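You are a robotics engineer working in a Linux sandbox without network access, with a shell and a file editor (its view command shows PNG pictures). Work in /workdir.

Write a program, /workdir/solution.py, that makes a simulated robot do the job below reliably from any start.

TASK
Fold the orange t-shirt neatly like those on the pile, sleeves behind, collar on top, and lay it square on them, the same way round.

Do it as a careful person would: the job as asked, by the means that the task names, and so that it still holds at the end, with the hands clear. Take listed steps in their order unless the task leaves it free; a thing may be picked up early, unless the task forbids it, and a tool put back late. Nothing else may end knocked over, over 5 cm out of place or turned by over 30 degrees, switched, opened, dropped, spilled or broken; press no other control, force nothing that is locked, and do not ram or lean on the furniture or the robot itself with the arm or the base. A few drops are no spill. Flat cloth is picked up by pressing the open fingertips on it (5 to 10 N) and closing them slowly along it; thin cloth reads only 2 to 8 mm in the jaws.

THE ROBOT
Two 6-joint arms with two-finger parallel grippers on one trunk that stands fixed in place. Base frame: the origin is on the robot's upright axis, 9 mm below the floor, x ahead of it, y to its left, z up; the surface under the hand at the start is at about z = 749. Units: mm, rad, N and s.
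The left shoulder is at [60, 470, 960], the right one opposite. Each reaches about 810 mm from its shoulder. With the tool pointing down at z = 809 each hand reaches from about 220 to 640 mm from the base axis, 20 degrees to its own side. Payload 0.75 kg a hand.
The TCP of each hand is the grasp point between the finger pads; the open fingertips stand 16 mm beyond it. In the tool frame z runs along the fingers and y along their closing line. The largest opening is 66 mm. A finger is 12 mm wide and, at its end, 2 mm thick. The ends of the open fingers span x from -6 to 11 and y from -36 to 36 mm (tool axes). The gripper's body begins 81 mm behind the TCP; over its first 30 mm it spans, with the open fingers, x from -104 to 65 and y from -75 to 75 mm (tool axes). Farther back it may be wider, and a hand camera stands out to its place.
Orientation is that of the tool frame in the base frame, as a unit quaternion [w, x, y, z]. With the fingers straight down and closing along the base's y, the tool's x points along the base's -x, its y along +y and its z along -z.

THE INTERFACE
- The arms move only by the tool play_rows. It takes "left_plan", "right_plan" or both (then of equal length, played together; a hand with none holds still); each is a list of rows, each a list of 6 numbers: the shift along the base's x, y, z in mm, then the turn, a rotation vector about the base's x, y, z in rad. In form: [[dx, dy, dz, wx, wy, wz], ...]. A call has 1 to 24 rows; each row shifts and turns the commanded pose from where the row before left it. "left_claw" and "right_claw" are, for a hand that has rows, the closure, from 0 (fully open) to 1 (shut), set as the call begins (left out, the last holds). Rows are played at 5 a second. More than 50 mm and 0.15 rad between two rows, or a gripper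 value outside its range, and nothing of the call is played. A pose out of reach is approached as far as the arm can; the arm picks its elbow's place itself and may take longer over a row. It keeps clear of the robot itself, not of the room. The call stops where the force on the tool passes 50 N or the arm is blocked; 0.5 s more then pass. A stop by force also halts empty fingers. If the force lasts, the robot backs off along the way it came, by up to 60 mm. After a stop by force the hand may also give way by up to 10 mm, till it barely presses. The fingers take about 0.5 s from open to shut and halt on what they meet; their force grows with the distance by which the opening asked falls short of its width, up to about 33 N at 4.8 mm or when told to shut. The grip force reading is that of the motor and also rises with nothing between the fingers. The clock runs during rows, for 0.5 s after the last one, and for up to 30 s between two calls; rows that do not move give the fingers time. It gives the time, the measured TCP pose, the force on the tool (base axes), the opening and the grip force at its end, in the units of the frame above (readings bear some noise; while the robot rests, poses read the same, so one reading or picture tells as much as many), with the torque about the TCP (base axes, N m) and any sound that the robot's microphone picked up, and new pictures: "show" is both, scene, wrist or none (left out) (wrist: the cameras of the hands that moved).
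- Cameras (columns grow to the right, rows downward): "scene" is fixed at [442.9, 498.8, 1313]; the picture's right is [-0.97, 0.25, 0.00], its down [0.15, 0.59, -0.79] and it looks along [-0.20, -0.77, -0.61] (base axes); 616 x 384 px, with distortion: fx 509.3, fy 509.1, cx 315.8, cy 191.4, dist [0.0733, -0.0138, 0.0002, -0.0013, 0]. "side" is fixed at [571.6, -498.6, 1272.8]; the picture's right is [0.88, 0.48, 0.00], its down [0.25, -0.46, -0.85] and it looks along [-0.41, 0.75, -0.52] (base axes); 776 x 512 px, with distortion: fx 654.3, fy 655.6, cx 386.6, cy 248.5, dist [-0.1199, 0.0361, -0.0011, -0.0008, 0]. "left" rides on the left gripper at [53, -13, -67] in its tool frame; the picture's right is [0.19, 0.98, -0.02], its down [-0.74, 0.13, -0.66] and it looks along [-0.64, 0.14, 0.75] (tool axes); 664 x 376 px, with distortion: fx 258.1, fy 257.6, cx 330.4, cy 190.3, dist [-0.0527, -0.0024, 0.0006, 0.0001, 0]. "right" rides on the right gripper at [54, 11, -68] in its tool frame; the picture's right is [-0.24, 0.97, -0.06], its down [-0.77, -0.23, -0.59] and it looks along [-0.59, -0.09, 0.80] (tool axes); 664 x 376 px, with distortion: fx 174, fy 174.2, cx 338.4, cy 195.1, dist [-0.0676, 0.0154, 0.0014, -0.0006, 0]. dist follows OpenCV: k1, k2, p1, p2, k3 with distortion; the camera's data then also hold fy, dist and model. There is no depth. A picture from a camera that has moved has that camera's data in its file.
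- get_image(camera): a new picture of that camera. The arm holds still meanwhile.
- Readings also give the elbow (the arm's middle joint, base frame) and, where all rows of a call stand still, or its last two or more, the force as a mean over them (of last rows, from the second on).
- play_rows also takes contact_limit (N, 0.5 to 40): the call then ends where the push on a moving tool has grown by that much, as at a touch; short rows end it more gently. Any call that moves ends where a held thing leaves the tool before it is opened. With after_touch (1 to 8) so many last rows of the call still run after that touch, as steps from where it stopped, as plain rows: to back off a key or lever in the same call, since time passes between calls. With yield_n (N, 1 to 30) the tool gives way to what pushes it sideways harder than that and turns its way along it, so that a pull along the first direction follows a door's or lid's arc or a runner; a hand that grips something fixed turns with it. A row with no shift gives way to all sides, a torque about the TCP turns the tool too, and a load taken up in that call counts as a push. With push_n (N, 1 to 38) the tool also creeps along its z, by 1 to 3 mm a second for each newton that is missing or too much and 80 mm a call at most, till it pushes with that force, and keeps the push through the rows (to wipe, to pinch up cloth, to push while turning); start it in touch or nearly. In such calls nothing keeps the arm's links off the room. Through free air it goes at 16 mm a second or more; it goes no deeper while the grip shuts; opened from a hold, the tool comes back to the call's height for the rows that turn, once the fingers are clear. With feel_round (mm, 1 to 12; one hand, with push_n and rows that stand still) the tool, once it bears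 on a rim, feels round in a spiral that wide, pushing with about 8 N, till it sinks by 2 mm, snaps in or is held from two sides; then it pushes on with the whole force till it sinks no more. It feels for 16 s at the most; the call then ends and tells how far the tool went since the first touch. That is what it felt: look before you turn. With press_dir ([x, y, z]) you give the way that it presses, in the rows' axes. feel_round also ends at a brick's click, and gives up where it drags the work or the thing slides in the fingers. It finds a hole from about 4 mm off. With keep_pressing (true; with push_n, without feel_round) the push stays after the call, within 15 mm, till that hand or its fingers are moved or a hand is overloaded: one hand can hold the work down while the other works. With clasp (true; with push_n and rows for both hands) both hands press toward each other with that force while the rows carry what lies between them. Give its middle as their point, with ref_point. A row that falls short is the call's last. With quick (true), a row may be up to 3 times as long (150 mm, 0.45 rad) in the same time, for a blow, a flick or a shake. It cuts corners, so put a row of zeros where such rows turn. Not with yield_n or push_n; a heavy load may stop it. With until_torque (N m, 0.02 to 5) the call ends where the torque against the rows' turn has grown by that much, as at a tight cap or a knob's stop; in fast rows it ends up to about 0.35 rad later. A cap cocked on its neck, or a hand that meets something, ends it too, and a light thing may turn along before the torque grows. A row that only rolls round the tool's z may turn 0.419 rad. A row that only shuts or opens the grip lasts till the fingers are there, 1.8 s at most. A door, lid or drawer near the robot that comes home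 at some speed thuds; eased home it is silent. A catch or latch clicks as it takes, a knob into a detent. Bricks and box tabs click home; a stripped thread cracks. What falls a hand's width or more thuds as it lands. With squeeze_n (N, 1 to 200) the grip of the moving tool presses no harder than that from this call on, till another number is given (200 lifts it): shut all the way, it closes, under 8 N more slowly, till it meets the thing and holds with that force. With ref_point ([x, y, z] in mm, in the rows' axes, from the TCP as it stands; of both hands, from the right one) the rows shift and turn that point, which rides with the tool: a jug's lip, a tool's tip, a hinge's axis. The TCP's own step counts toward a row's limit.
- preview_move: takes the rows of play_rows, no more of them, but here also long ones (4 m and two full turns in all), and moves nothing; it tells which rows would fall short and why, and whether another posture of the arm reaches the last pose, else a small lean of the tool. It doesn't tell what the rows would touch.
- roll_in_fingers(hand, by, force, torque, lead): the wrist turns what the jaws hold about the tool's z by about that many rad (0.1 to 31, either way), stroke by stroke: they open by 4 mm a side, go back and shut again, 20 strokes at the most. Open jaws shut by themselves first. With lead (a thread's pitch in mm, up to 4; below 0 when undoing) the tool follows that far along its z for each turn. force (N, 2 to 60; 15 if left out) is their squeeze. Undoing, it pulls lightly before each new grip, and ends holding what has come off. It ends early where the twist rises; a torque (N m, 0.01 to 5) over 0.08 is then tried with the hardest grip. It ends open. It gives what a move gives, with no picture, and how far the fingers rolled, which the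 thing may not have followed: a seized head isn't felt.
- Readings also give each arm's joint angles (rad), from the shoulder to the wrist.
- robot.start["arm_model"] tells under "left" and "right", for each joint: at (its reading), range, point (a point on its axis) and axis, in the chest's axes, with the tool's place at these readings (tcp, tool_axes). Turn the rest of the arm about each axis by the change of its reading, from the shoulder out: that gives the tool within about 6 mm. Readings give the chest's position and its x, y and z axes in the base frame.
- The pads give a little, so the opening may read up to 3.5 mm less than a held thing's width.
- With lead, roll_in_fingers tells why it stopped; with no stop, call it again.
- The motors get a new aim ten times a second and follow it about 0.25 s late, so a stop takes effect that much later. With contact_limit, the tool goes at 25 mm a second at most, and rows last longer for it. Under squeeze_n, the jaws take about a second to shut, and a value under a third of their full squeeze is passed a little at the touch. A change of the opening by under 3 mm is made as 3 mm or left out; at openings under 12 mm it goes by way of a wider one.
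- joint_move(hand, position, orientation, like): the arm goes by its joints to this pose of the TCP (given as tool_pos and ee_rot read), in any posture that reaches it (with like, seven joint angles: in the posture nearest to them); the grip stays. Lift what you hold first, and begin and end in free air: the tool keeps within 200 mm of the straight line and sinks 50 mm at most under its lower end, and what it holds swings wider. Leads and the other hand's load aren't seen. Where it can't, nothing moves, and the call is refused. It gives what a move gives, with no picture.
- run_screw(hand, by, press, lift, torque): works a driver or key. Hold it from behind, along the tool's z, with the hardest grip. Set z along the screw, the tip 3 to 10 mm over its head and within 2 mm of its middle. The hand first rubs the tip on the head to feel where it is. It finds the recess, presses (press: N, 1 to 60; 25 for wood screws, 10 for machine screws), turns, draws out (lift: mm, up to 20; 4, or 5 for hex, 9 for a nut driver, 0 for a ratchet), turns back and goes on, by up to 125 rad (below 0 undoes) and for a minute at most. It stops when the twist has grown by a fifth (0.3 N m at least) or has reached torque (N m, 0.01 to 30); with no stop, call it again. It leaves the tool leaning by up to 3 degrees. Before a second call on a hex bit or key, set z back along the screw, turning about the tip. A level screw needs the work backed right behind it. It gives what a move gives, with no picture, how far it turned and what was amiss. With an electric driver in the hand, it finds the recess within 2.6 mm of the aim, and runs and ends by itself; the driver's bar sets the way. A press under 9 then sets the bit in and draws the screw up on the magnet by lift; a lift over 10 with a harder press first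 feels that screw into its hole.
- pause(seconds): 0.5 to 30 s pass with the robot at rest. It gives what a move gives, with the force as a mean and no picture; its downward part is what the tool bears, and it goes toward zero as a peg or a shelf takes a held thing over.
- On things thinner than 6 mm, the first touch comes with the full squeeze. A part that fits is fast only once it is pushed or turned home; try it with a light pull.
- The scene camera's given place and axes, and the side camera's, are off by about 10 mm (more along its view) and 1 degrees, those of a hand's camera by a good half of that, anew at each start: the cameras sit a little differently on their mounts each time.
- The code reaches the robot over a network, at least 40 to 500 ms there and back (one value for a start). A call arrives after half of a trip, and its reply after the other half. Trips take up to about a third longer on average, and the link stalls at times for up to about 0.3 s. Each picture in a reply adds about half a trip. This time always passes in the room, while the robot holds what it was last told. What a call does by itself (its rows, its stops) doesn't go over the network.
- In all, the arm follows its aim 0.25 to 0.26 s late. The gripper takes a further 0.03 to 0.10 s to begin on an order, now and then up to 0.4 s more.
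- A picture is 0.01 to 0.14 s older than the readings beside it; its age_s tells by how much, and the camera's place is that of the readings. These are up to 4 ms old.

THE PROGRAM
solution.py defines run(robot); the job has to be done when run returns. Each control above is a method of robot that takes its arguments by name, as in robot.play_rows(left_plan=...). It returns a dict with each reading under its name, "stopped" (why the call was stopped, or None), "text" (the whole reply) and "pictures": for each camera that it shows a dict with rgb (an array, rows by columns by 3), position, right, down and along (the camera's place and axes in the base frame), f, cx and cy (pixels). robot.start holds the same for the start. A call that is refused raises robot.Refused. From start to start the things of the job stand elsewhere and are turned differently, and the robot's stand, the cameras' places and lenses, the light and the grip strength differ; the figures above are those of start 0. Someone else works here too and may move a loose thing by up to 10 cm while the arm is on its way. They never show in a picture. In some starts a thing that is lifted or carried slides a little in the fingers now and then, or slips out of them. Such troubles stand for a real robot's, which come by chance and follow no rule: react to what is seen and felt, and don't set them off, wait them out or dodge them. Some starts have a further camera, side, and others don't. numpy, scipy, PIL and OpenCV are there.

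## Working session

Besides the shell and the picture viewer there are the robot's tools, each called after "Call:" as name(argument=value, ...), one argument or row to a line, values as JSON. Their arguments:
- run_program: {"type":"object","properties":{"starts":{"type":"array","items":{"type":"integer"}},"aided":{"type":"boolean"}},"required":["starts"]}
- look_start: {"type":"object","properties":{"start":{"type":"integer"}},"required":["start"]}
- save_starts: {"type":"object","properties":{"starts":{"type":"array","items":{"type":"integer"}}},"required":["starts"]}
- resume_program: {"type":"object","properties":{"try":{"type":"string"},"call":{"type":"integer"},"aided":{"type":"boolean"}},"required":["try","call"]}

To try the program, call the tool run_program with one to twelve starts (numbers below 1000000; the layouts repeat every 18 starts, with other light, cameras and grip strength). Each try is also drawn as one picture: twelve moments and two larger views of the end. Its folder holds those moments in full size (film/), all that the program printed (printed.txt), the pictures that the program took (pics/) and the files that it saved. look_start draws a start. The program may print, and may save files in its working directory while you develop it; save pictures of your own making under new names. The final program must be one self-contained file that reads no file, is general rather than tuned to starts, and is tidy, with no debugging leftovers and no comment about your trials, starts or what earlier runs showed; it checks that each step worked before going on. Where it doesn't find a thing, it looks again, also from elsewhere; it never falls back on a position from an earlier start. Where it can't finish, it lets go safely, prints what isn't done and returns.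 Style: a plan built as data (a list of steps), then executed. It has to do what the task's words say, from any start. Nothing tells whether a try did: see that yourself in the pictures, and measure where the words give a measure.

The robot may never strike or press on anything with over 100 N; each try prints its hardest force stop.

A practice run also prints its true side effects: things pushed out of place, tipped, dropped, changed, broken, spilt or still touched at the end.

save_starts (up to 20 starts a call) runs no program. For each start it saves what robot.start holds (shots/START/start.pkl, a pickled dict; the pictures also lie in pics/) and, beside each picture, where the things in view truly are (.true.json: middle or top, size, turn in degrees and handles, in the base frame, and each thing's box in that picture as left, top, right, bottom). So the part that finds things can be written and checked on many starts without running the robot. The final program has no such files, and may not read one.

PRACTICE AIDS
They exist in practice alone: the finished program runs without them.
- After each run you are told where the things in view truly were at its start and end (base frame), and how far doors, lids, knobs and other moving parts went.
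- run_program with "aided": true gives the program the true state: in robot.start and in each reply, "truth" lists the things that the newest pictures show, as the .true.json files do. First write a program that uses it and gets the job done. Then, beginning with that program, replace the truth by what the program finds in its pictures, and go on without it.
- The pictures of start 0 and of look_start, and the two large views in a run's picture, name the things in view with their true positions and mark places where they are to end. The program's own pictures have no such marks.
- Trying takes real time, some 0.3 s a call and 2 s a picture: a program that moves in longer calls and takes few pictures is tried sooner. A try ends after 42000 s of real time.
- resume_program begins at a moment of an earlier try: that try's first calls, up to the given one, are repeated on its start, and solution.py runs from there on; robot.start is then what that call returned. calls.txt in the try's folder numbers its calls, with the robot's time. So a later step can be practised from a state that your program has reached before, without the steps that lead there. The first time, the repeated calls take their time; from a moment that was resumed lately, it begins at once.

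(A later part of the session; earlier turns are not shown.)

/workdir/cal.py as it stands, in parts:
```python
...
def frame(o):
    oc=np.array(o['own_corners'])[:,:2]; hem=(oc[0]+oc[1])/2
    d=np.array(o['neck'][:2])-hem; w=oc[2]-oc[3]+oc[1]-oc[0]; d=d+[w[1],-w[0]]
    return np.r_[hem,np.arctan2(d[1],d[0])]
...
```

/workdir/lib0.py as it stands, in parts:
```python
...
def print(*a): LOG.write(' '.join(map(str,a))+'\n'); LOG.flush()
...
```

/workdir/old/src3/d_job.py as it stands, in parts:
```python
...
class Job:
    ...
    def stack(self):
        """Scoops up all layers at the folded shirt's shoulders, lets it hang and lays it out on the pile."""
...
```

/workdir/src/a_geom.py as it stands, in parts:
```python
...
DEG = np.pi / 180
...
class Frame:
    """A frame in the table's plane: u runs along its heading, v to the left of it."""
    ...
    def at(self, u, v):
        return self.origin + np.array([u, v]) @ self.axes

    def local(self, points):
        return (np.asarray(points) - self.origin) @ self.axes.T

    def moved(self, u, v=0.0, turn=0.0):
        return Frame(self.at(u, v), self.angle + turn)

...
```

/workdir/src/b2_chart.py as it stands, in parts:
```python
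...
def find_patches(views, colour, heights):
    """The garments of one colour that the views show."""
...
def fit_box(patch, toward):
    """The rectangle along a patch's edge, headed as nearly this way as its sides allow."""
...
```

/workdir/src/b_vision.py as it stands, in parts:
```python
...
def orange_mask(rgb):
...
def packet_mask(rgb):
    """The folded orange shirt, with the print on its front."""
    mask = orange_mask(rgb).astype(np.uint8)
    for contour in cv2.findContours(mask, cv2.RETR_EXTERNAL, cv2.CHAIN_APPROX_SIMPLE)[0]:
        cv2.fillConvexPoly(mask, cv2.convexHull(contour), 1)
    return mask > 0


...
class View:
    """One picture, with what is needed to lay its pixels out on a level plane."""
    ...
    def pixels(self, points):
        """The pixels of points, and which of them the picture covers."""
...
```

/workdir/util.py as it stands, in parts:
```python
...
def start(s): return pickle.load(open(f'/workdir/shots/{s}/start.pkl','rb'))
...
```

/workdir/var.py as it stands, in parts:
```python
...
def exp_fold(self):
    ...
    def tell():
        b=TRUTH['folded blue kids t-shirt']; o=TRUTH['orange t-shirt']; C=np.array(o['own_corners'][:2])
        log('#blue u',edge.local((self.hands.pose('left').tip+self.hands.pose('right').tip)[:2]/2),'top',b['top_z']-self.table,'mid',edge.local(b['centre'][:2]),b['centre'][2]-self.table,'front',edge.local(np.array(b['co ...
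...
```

View /workdir/v/m.png

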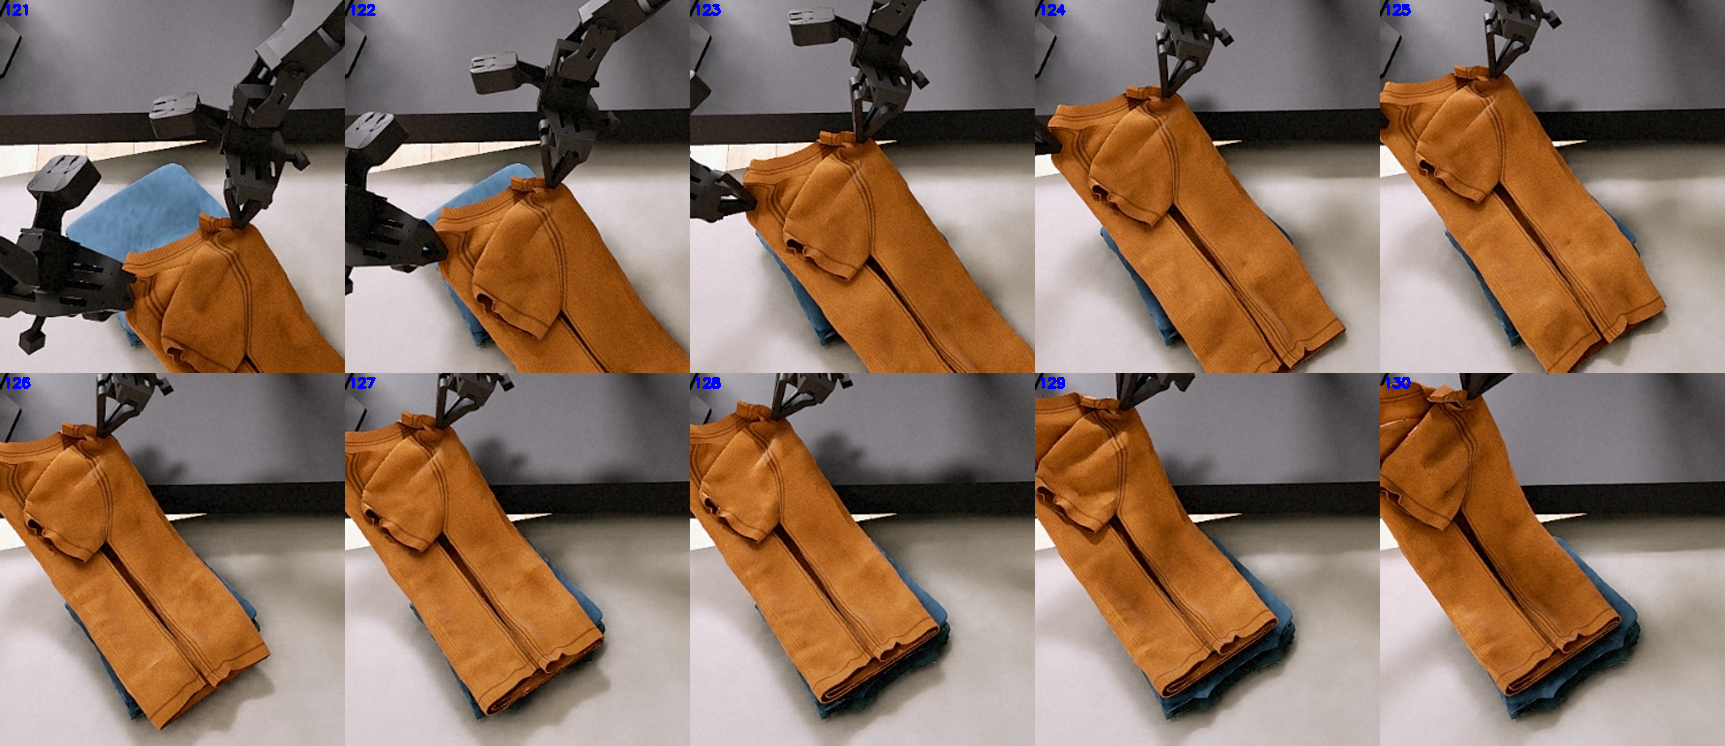

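```bash
cd /workdir && cat mkprev.py; python - <<'E'
import cv2,numpy as np,glob
a=cv2.imread(sorted(glob.glob('runs/035_start3/pics/*_scene.png'))[-3]); b=cv2.imread('start0/pics/000_side.png')
b=cv2.resize(b,None,fx=a.shape[0]/b.shape[0],fy=a.shape[0]/b.shape[0])
cv2.imwrite('v/m.png',(255*(np.hstack([a,b])/255.)**0.7).astype('u1'))
E
```

```text
import pickle
R=[r for r in pickle.load(open('/tmp/mock/rec.pkl','rb')) if r[2][0]<360]
open('solution.py','w').write(open('src/a_geom.py').read()+"R=%r\n"%R+"""
def run(robot):
    for step,h,x in R:
        a=read_pose(robot.start,h); b=Pose(np.array(x[:3]),Rot.from_quat(x[3:])); arm=Arm(robot.start,h)
        P=[a]+[Pose(above(y[:2],max(y[2],890)),Rot.from_rotvec(y[3:6])*yawed(y[6])) for y in np.linspace(arm.spell(a),arm.spell(b),4)[1:]]+[b]
        rows=[np.r_[q.tip-p.tip-TIP*(q.rot.apply(UP)-p.rot.apply(UP)),(q.rot*p.rot.inv()).as_rotvec()].tolist() for p,q in zip(P,P[1:])]
        o='left' if h=='right' else 'right'
        t=robot.preview_move(**{h+'_plan':[[0.]*6]+rows,o+'_plan':[[50,SIDE[o]*350,0,0,0,0]]+[[0.]*6]*4})['text']
        if 'short' in t or 'body' in t: print(step,h,np.round(x[:3]),t[:150])
    print(len(R),t)
""")
```

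View /workdir/v/m.png

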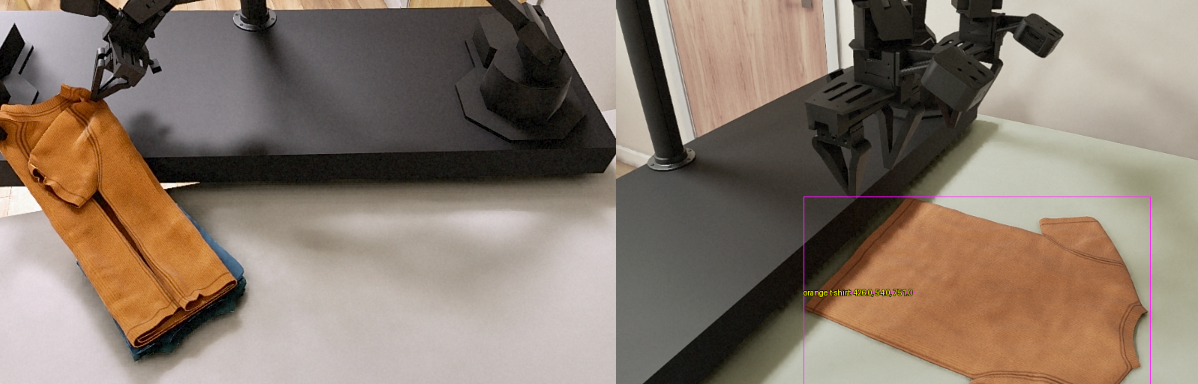

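```bash
cd /workdir && for d in runs/0[12]* runs/03*; do [ -f $d/log.txt ] && awk -v d=${d#runs/} '/^# STEP/{s=$3" "$4" "$5" "$6} /^# TROUBLE/&&!/check/&&!/short/{print d, s, "|", substr($0,11,70)}' $d/log.txt; done | tail -32; cat offl.py; python - <<'E'
from offl import *
pics,T,z=pickle.load(open('runs/031_start15/look_9stacked.pkl','rb'))
r=pics['right']['rgb']; m=packet_mask(r); o=r.copy(); o[m^ndimage.binary_erosion(m)]=(0,255,0)
cv2.imwrite('v/m.png',o[...,::-1])
E
```

```text
022_start6 fold in the far | the fingers closed on nothing @41 t96
022_start6 fold in the far | the fingers closed on nothing @49 t112
022_start7 fold in the near | the fingers closed on nothing @17 t50
022_start7 fold in the near | the fingers closed on nothing @25 t65
022_start7 fold in the near | the fingers closed on nothing @33 t80
022_start8 fold in the near | the fingers closed on nothing @18 t50
022_start8 fold in the near | the fingers closed on nothing @27 t66
022_start8 fold in the near | the fingers closed on nothing @36 t81
022_start9 fold in the far | the fingers closed on nothing @32 t88
022_start9 fold in the far | the fingers closed on nothing @42 t108
022_start9 fold in the far | the fingers closed on nothing @51 t128
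024_start0 fold in the near | the fingers closed on nothing @21 t49
024_start0 fold in the near | the fingers closed on nothing @30 t63
024_start0 fold in the near | the fingers closed on nothing @40 t78
024_start1 fold in the near | the fingers closed on nothing @19 t55
024_start1 fold in the near | the fingers closed on nothing @28 t74
024_start1 fold in the near | the fingers found no surface to press on @41 t96
024_start3 turn the shirt crosswise | the fingers found no surface to press on @17 t47
024_start3 turn the shirt crosswise | the fingers found no surface to press on @30 t72
024_start3 turn the shirt crosswise | the fingers found no surface to press on @43 t97
024_start4 turn the shirt crosswise | the fingers found no surface to press on @17 t35
024_start4 turn the shirt crosswise | the fingers found no surface to press on @30 t53
024_start4 turn the shirt crosswise | the fingers found no surface to press on @43 t71
024_start7 fold in the far | the cloth was moved @29 t73
026_start0 fold in the near | stopped in row 8 (right hand): the held thing left the tool; the comma
026_start1 slide the pile within | stopped in row 6 (right hand): the force on the tool passed its limit 
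026_start12 slide the pile within | stopped in row 6 (right hand): the force on the tool passed its limit 
026_start13 slide the pile within | stopped in row 6 (right hand): the force on the tool passed its limit 
026_start9 fold the shirt in | there is no cloth where it is to be gripped @70 t170
028_start8 fold in the far | the fingers closed on nothing @34 t76
031_start1 make room for the | the cloth was moved @47 t117
031_start3 fold in the far | stopped in row 4 (left hand): the held thing left the tool; the comman
"""offline helpers: views and job state of a run"""
from util import *
exec(''.join(open('/workdir/src/'+f).read() for f in('a_geom.py','b_vision.py','b2_chart.py')))
_d=open('/workdir/dev2.py').read(); exec(_d[_d.index('FRAMES = {}'):_d.index('def note(tag')])
def state(run,step):
    st=pickle.load(open(f'/workdir/runs/{run}/state_{step:02d}.pkl','rb')); return st,rich(st['job'])
def views_at(run,call,st):
    out=[]; s0=start(int(run.split('start')[1])) if os.path.exists(f"/workdir/shots/{run.split('start')[1]}") else start(0)
    for n in('left','right','scene'):
        f=f'/workdir/runs/{run}/pics/{call:03d}_{n}.png'
        if not os.path.exists(f): continue
        p=loadpic(f)
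        if n=='scene': out.append(View(n,p,rich(st['hands'])['scene_errors'])); continue
        arm=Arm.__new__(Arm); vars(arm).update(st['arms'][n]); r0=read_pose(s0,n); p0=s0['pictures'][n]
        ax=lambda p:Rot.from_matrix(np.array([p['right'],p['down'],p['along']]).T)
        d=ax(p)*ax(p0).inv(); out.append(View(n,p,np.zeros(6),arm,Pose(np.array(p['position'])+d.apply(r0.tip-p0['position']),d*r0.rot)))
    return out
```

View /workdir/v/m.png

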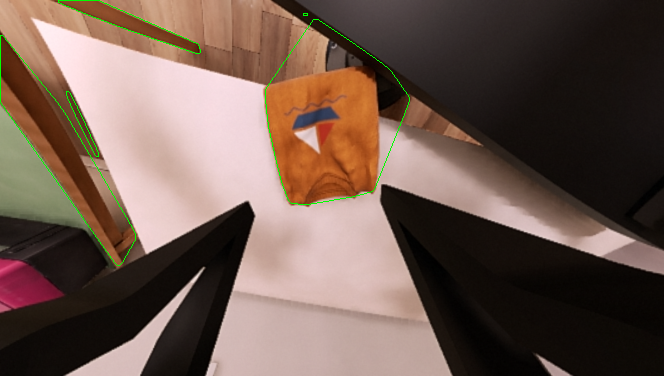

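```bash
cd /workdir && ls shots | tr '\n' ' '; cat > tabmap.py <<'E'
from offl import *
import sys
G=np.stack(np.meshgrid(np.arange(1050,100,-4.),np.arange(600,-800,-4.),indexing='ij'),-1)
def px(p): p=np.array(p); return np.c_[(600-p[:,1])/4,(1050-p[:,0])/4].round().astype('i4')
def rect(F,l,w): return px([F.at(a*l/2,b*w/2) for a,b in((1,1),(1,-1),(-1,-1),(-1,1))])
ims=[]
for n in map(int,sys.argv[1:]):
    s=start(n); im=np.zeros(G.shape[:2]+(3,),'u1')
    for c,p in s['pictures'].items():
        V=View(c,p,np.zeros(6)); P,ok=V.pixels(np.dstack([G,G[...,0]*0+742]))
        a=cv2.remap(V.rgb,P.astype('f4'),None,cv2.INTER_LINEAR)*ok[...,None]
        im=np.where((a.min(2)>im.min(2))[...,None],a,im)
    im=np.ascontiguousarray(im[...,::-1])
    F=Frame((800,275),-139*DEG)
    cv2.polylines(im,[rect(F.moved(217),434,170),rect(F.moved(559),210,172)],True,(0,0,255),1)
    cv2.polylines(im,[rect(Frame((335,-117),37*DEG),210,172)],True,(0,160,0),1)
    cv2.putText(im,str(n),(3,14),0,0.5,(255,0,0),2); ims.append(im)
while len(ims)%5: ims.append(ims[0]*0)
cv2.imwrite('v/m.png',np.vstack([np.hstack(ims[i:i+5]) for i in range(0,len(ims),5)]))
E
python tabmap.py $(seq 0 17)
```

```text
0 1 10 11 12 13 14 15 16 17 2 3 4 5 6 7 8 9 
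```

View /workdir/v/m.png

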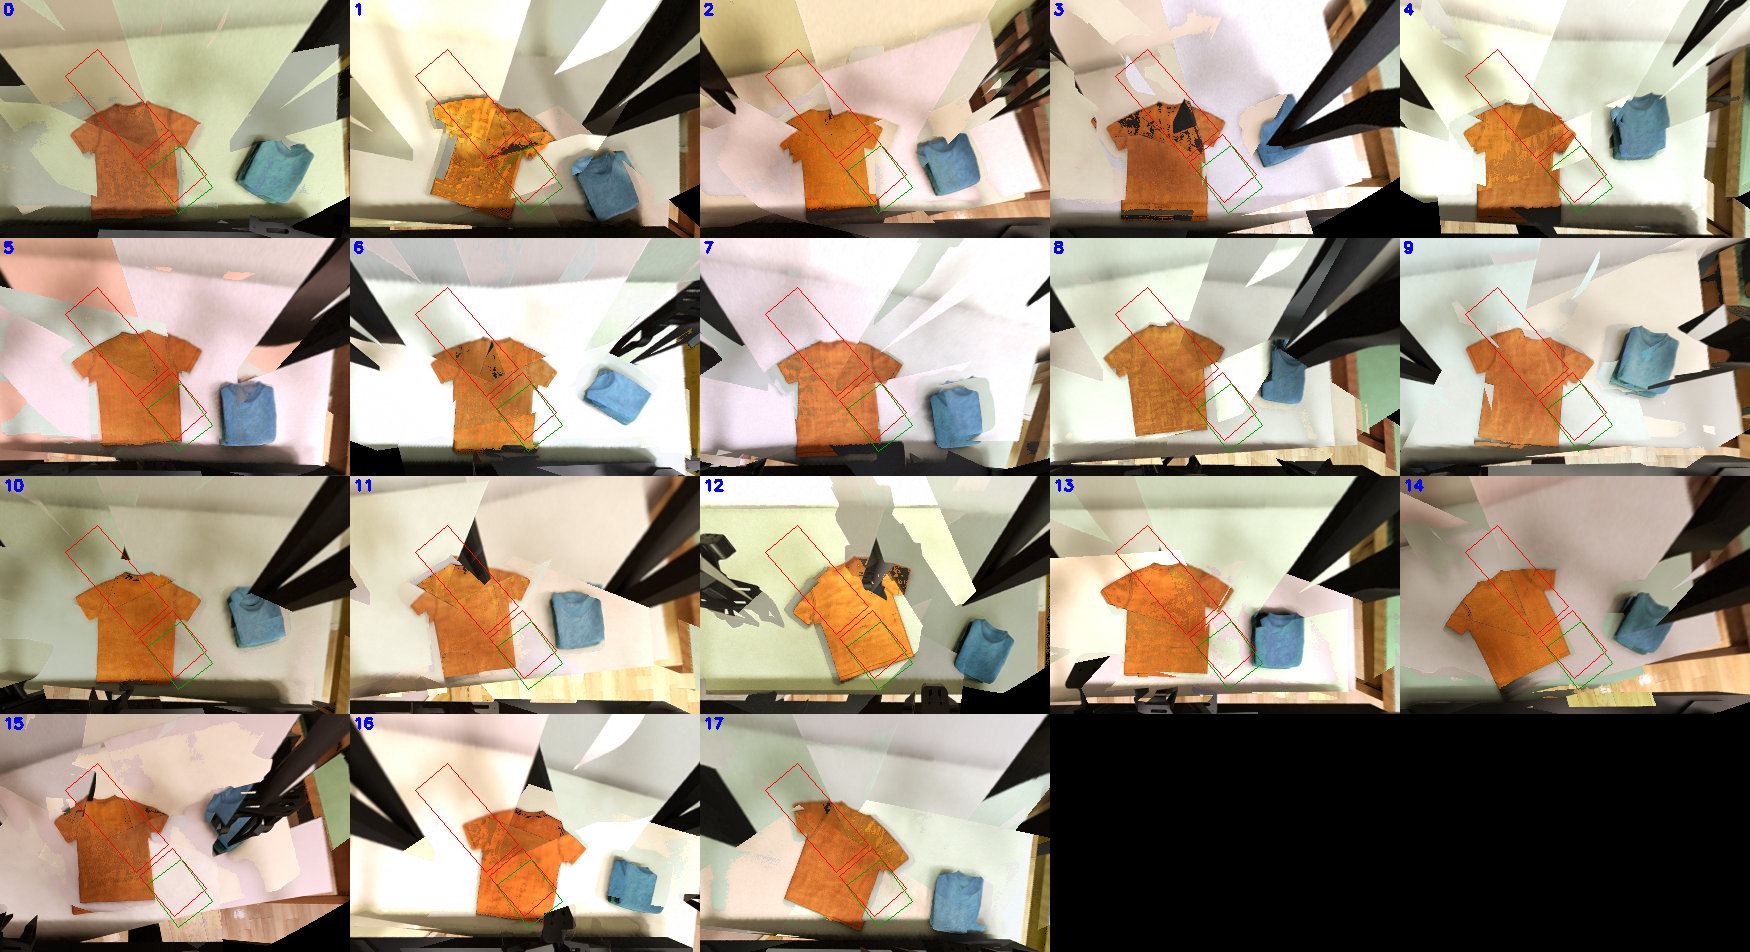

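```bash
cd /workdir && cat > t_pk.py <<'E'
from offl import *
ims=[]
for f in ['runs/031_start15/look_9stacked.pkl','runs/031_start9/look_9stacked.pkl','runs/031_start1/look_9stacked.pkl','runs/031_start12/look_10returned.pkl','runs/031_start4/look_9stacked.pkl','runs/028_start13/look_9stacked.pkl']:
    pics,T,z=pickle.load(open(f,'rb')); rgb=pics['right']['rgb'][10:250,200:460]
    r, g, b = cv2.split(cv2.GaussianBlur(rgb.astype(np.float32), (0, 0), 1.0))
    warm, red = (r - b) / (r + b + 16), (r - g) / (r + g + 16); core=orange_mask(rgb)
    w=warm/np.percentile(warm[core],70)
    k=np.zeros_like(rgb); k[w>0.62]=(255,0,0); k[w>0.7]=(0,200,0); k[w>0.78]=(0,200,200); k[w>0.86]=(255,255,255)
    ims.append(np.vstack([rgb[...,::-1],k]))
cv2.imwrite('v/m.png',np.hstack(ims))
E
python t_pk.py
```

```text
(no output)
```

View /workdir/v/m.png

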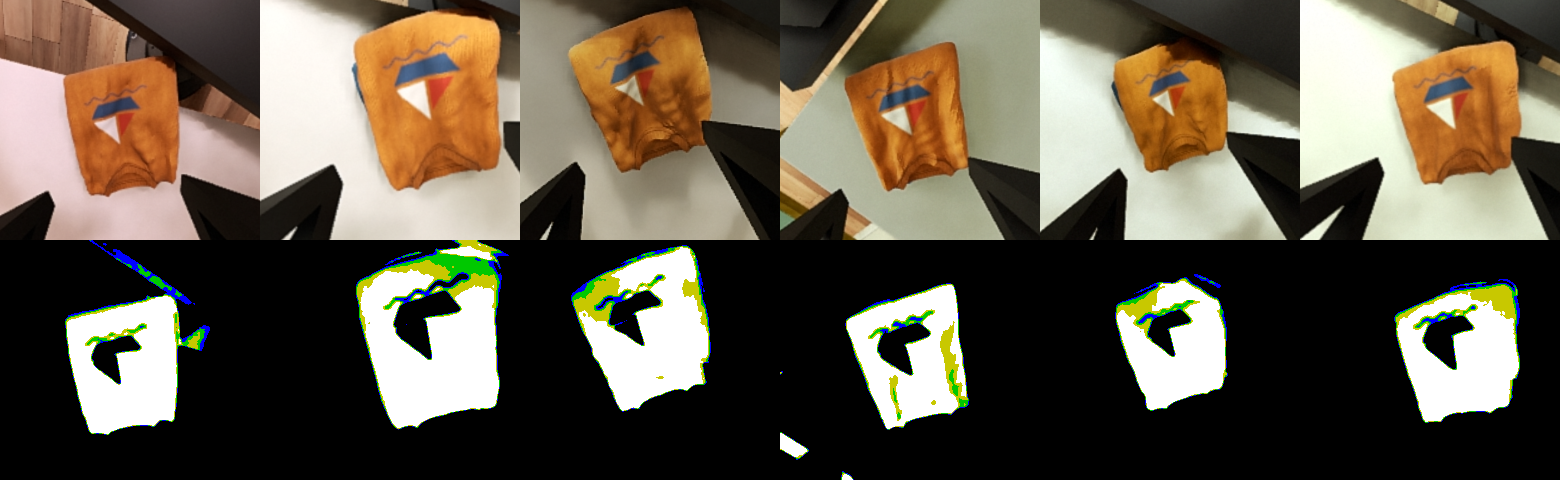

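```bash
cd /workdir && cat > t_pk.py <<'E'
from offl import *
def disc(n): return cv2.getStructuringElement(cv2.MORPH_ELLIPSE, (n, n))
def pm2(rgb):
    return ndimage.binary_opening(ndimage.binary_fill_holes(ndimage.binary_closing(orange_mask(rgb),disc(5))), disc(17))
for f in sorted(glob.glob('runs/031*/look_9stacked.pkl')+glob.glob('runs/028*/look_9stacked.pkl')+glob.glob('runs/031*/look_10returned.pkl')):
    pics,T,z=pickle.load(open(f,'rb')); V=View('',pics['right'],np.zeros(6)); C=np.array(T['orange t-shirt']['corners'])[:,:2]; c=C.mean(0); out=[]
    for m in(packet_mask,pm2):
        P=min(find_patches([V],m,z+np.array((50,62))),key=lambda p:np.linalg.norm(p.middle-c)); b=fit_box(P,0.6)
        out.append('%4.0f %4.0f %5.1f %3.0fx%3.0f'%(*-b.frame.local(c),b.frame.angle/DEG,b.length,b.width))
    print(f[5:-4].replace('_start',' ').replace('/look_',' '),out,np.ptp(b.frame.local(C),axis=0).round(),T['orange t-shirt'].get('size'))
E
python t_pk.py; grep -h TRUE runs/031_start0/log.txt | tail -3
```

```text
028 0 9stacked ['   3   -3  38.6 168x190', '   6   -2  39.8 149x189'] [166. 180.] None
028 1 9stacked ['  10   -2  34.5 219x186', '   6   -2  34.3 209x183'] [216. 174.] None
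028 12 9stacked ['   4    6  27.8 215x190', '   1    5  27.4 204x183'] [219. 184.] None
028 13 9stacked ['   4    5  35.1 215x199', '   1    5  35.6 206x196'] [208. 190.] None
028 3 9stacked ['  11    6  39.6 173x195', '  13    7  43.0 157x193'] [158. 183.] None
028 4 9stacked ['  -0   15  38.1 212x184', '  -2   13  38.8 205x176'] [233. 186.] None
028 8 9stacked ['   1    6  35.3 212x192', '  -2    6  35.8 202x189'] [212. 185.] None
028 9 9stacked ['  11   -9  31.4 215x182', '   6   -9  32.2 206x178'] [207. 187.] None
031 0 10returned ['  11   -2  62.1 172x222', '  11    2  62.3 169x213'] [171. 234.] None
031 0 9stacked ['   5   -1  38.1 219x177', '   2   -1  39.1 212x173'] [213. 169.] None
031 1 10returned ['  15   -2  26.2 221x192', '  10   -2  26.3 209x188'] [215. 182.] None
031 1 9stacked ['   9    2  34.9 219x194', '   5    3  35.0 209x191'] [215. 180.] None
031 12 10returned ['   0    2  64.0 178x222', '   0    6  63.7 174x212'] [175. 216.] None
031 12 9stacked ['   0   -0  30.1 222x184', '  -3   -1  29.8 211x181'] [213. 177.] None
031 15 10returned ['  24   -3  29.6 201x182', '  23   -3  29.1 192x178'] [228. 182.] None
031 15 9stacked ['  -8   11  33.0 252x206', '   2    0  36.6 217x185'] [228. 174.] None
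031 3 10returned ['  -1    2  22.7 198x180', '   7    2  22.0 171x177'] [215. 169.] None
031 3 9stacked ['  -4    3  39.3 197x191', '   4    4  38.9 169x191'] [214. 172.] None
031 4 10returned ['   6    3   9.9 219x180', '   2    3  11.2 212x177'] [222. 190.] None
031 4 9stacked ['   6    3  34.6 209x193', '   3    3  35.0 204x188'] [214. 196.] None
031 6 10returned ['  17   -6  64.7 170x181', '  19   -5  65.3 156x175'] [145. 198.] None
031 6 9stacked ['  15    0  38.3 173x179', '  16    2  37.9 156x174'] [160. 178.] None
031 9 10returned ['  -2   -8  75.1 172x219', '  -3   -5  74.8 168x211'] [169. 223.] None
031 9 9stacked ['   1   -7  30.0 217x180', '  -4  -10  31.3 210x173'] [221. 168.] None
   TRUE orange t-shi {centre: [342,-434,800],corners: [[401,-567,809],[487,-449,795],[294,-318,797],[217,-460,792]],top_z: 823,own_corners: [[417,-460,798],[404,-477,798],[328,-514,799],[382,-363,793]],lies_open: 0.27,neck: [450,-489,794]}
   TRUE folded blue  {centre: [363,-450,778],corners: [[393,-573,771],[482,-414,770],[302,-336,774],[234,-456,770]],top_z: 795}
   TRUE folded teal  {centre: [362,-445,758],corners: [[388,-570,766],[494,-452,765],[304,-325,762],[227,-443,761]],top_z: 769}
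```

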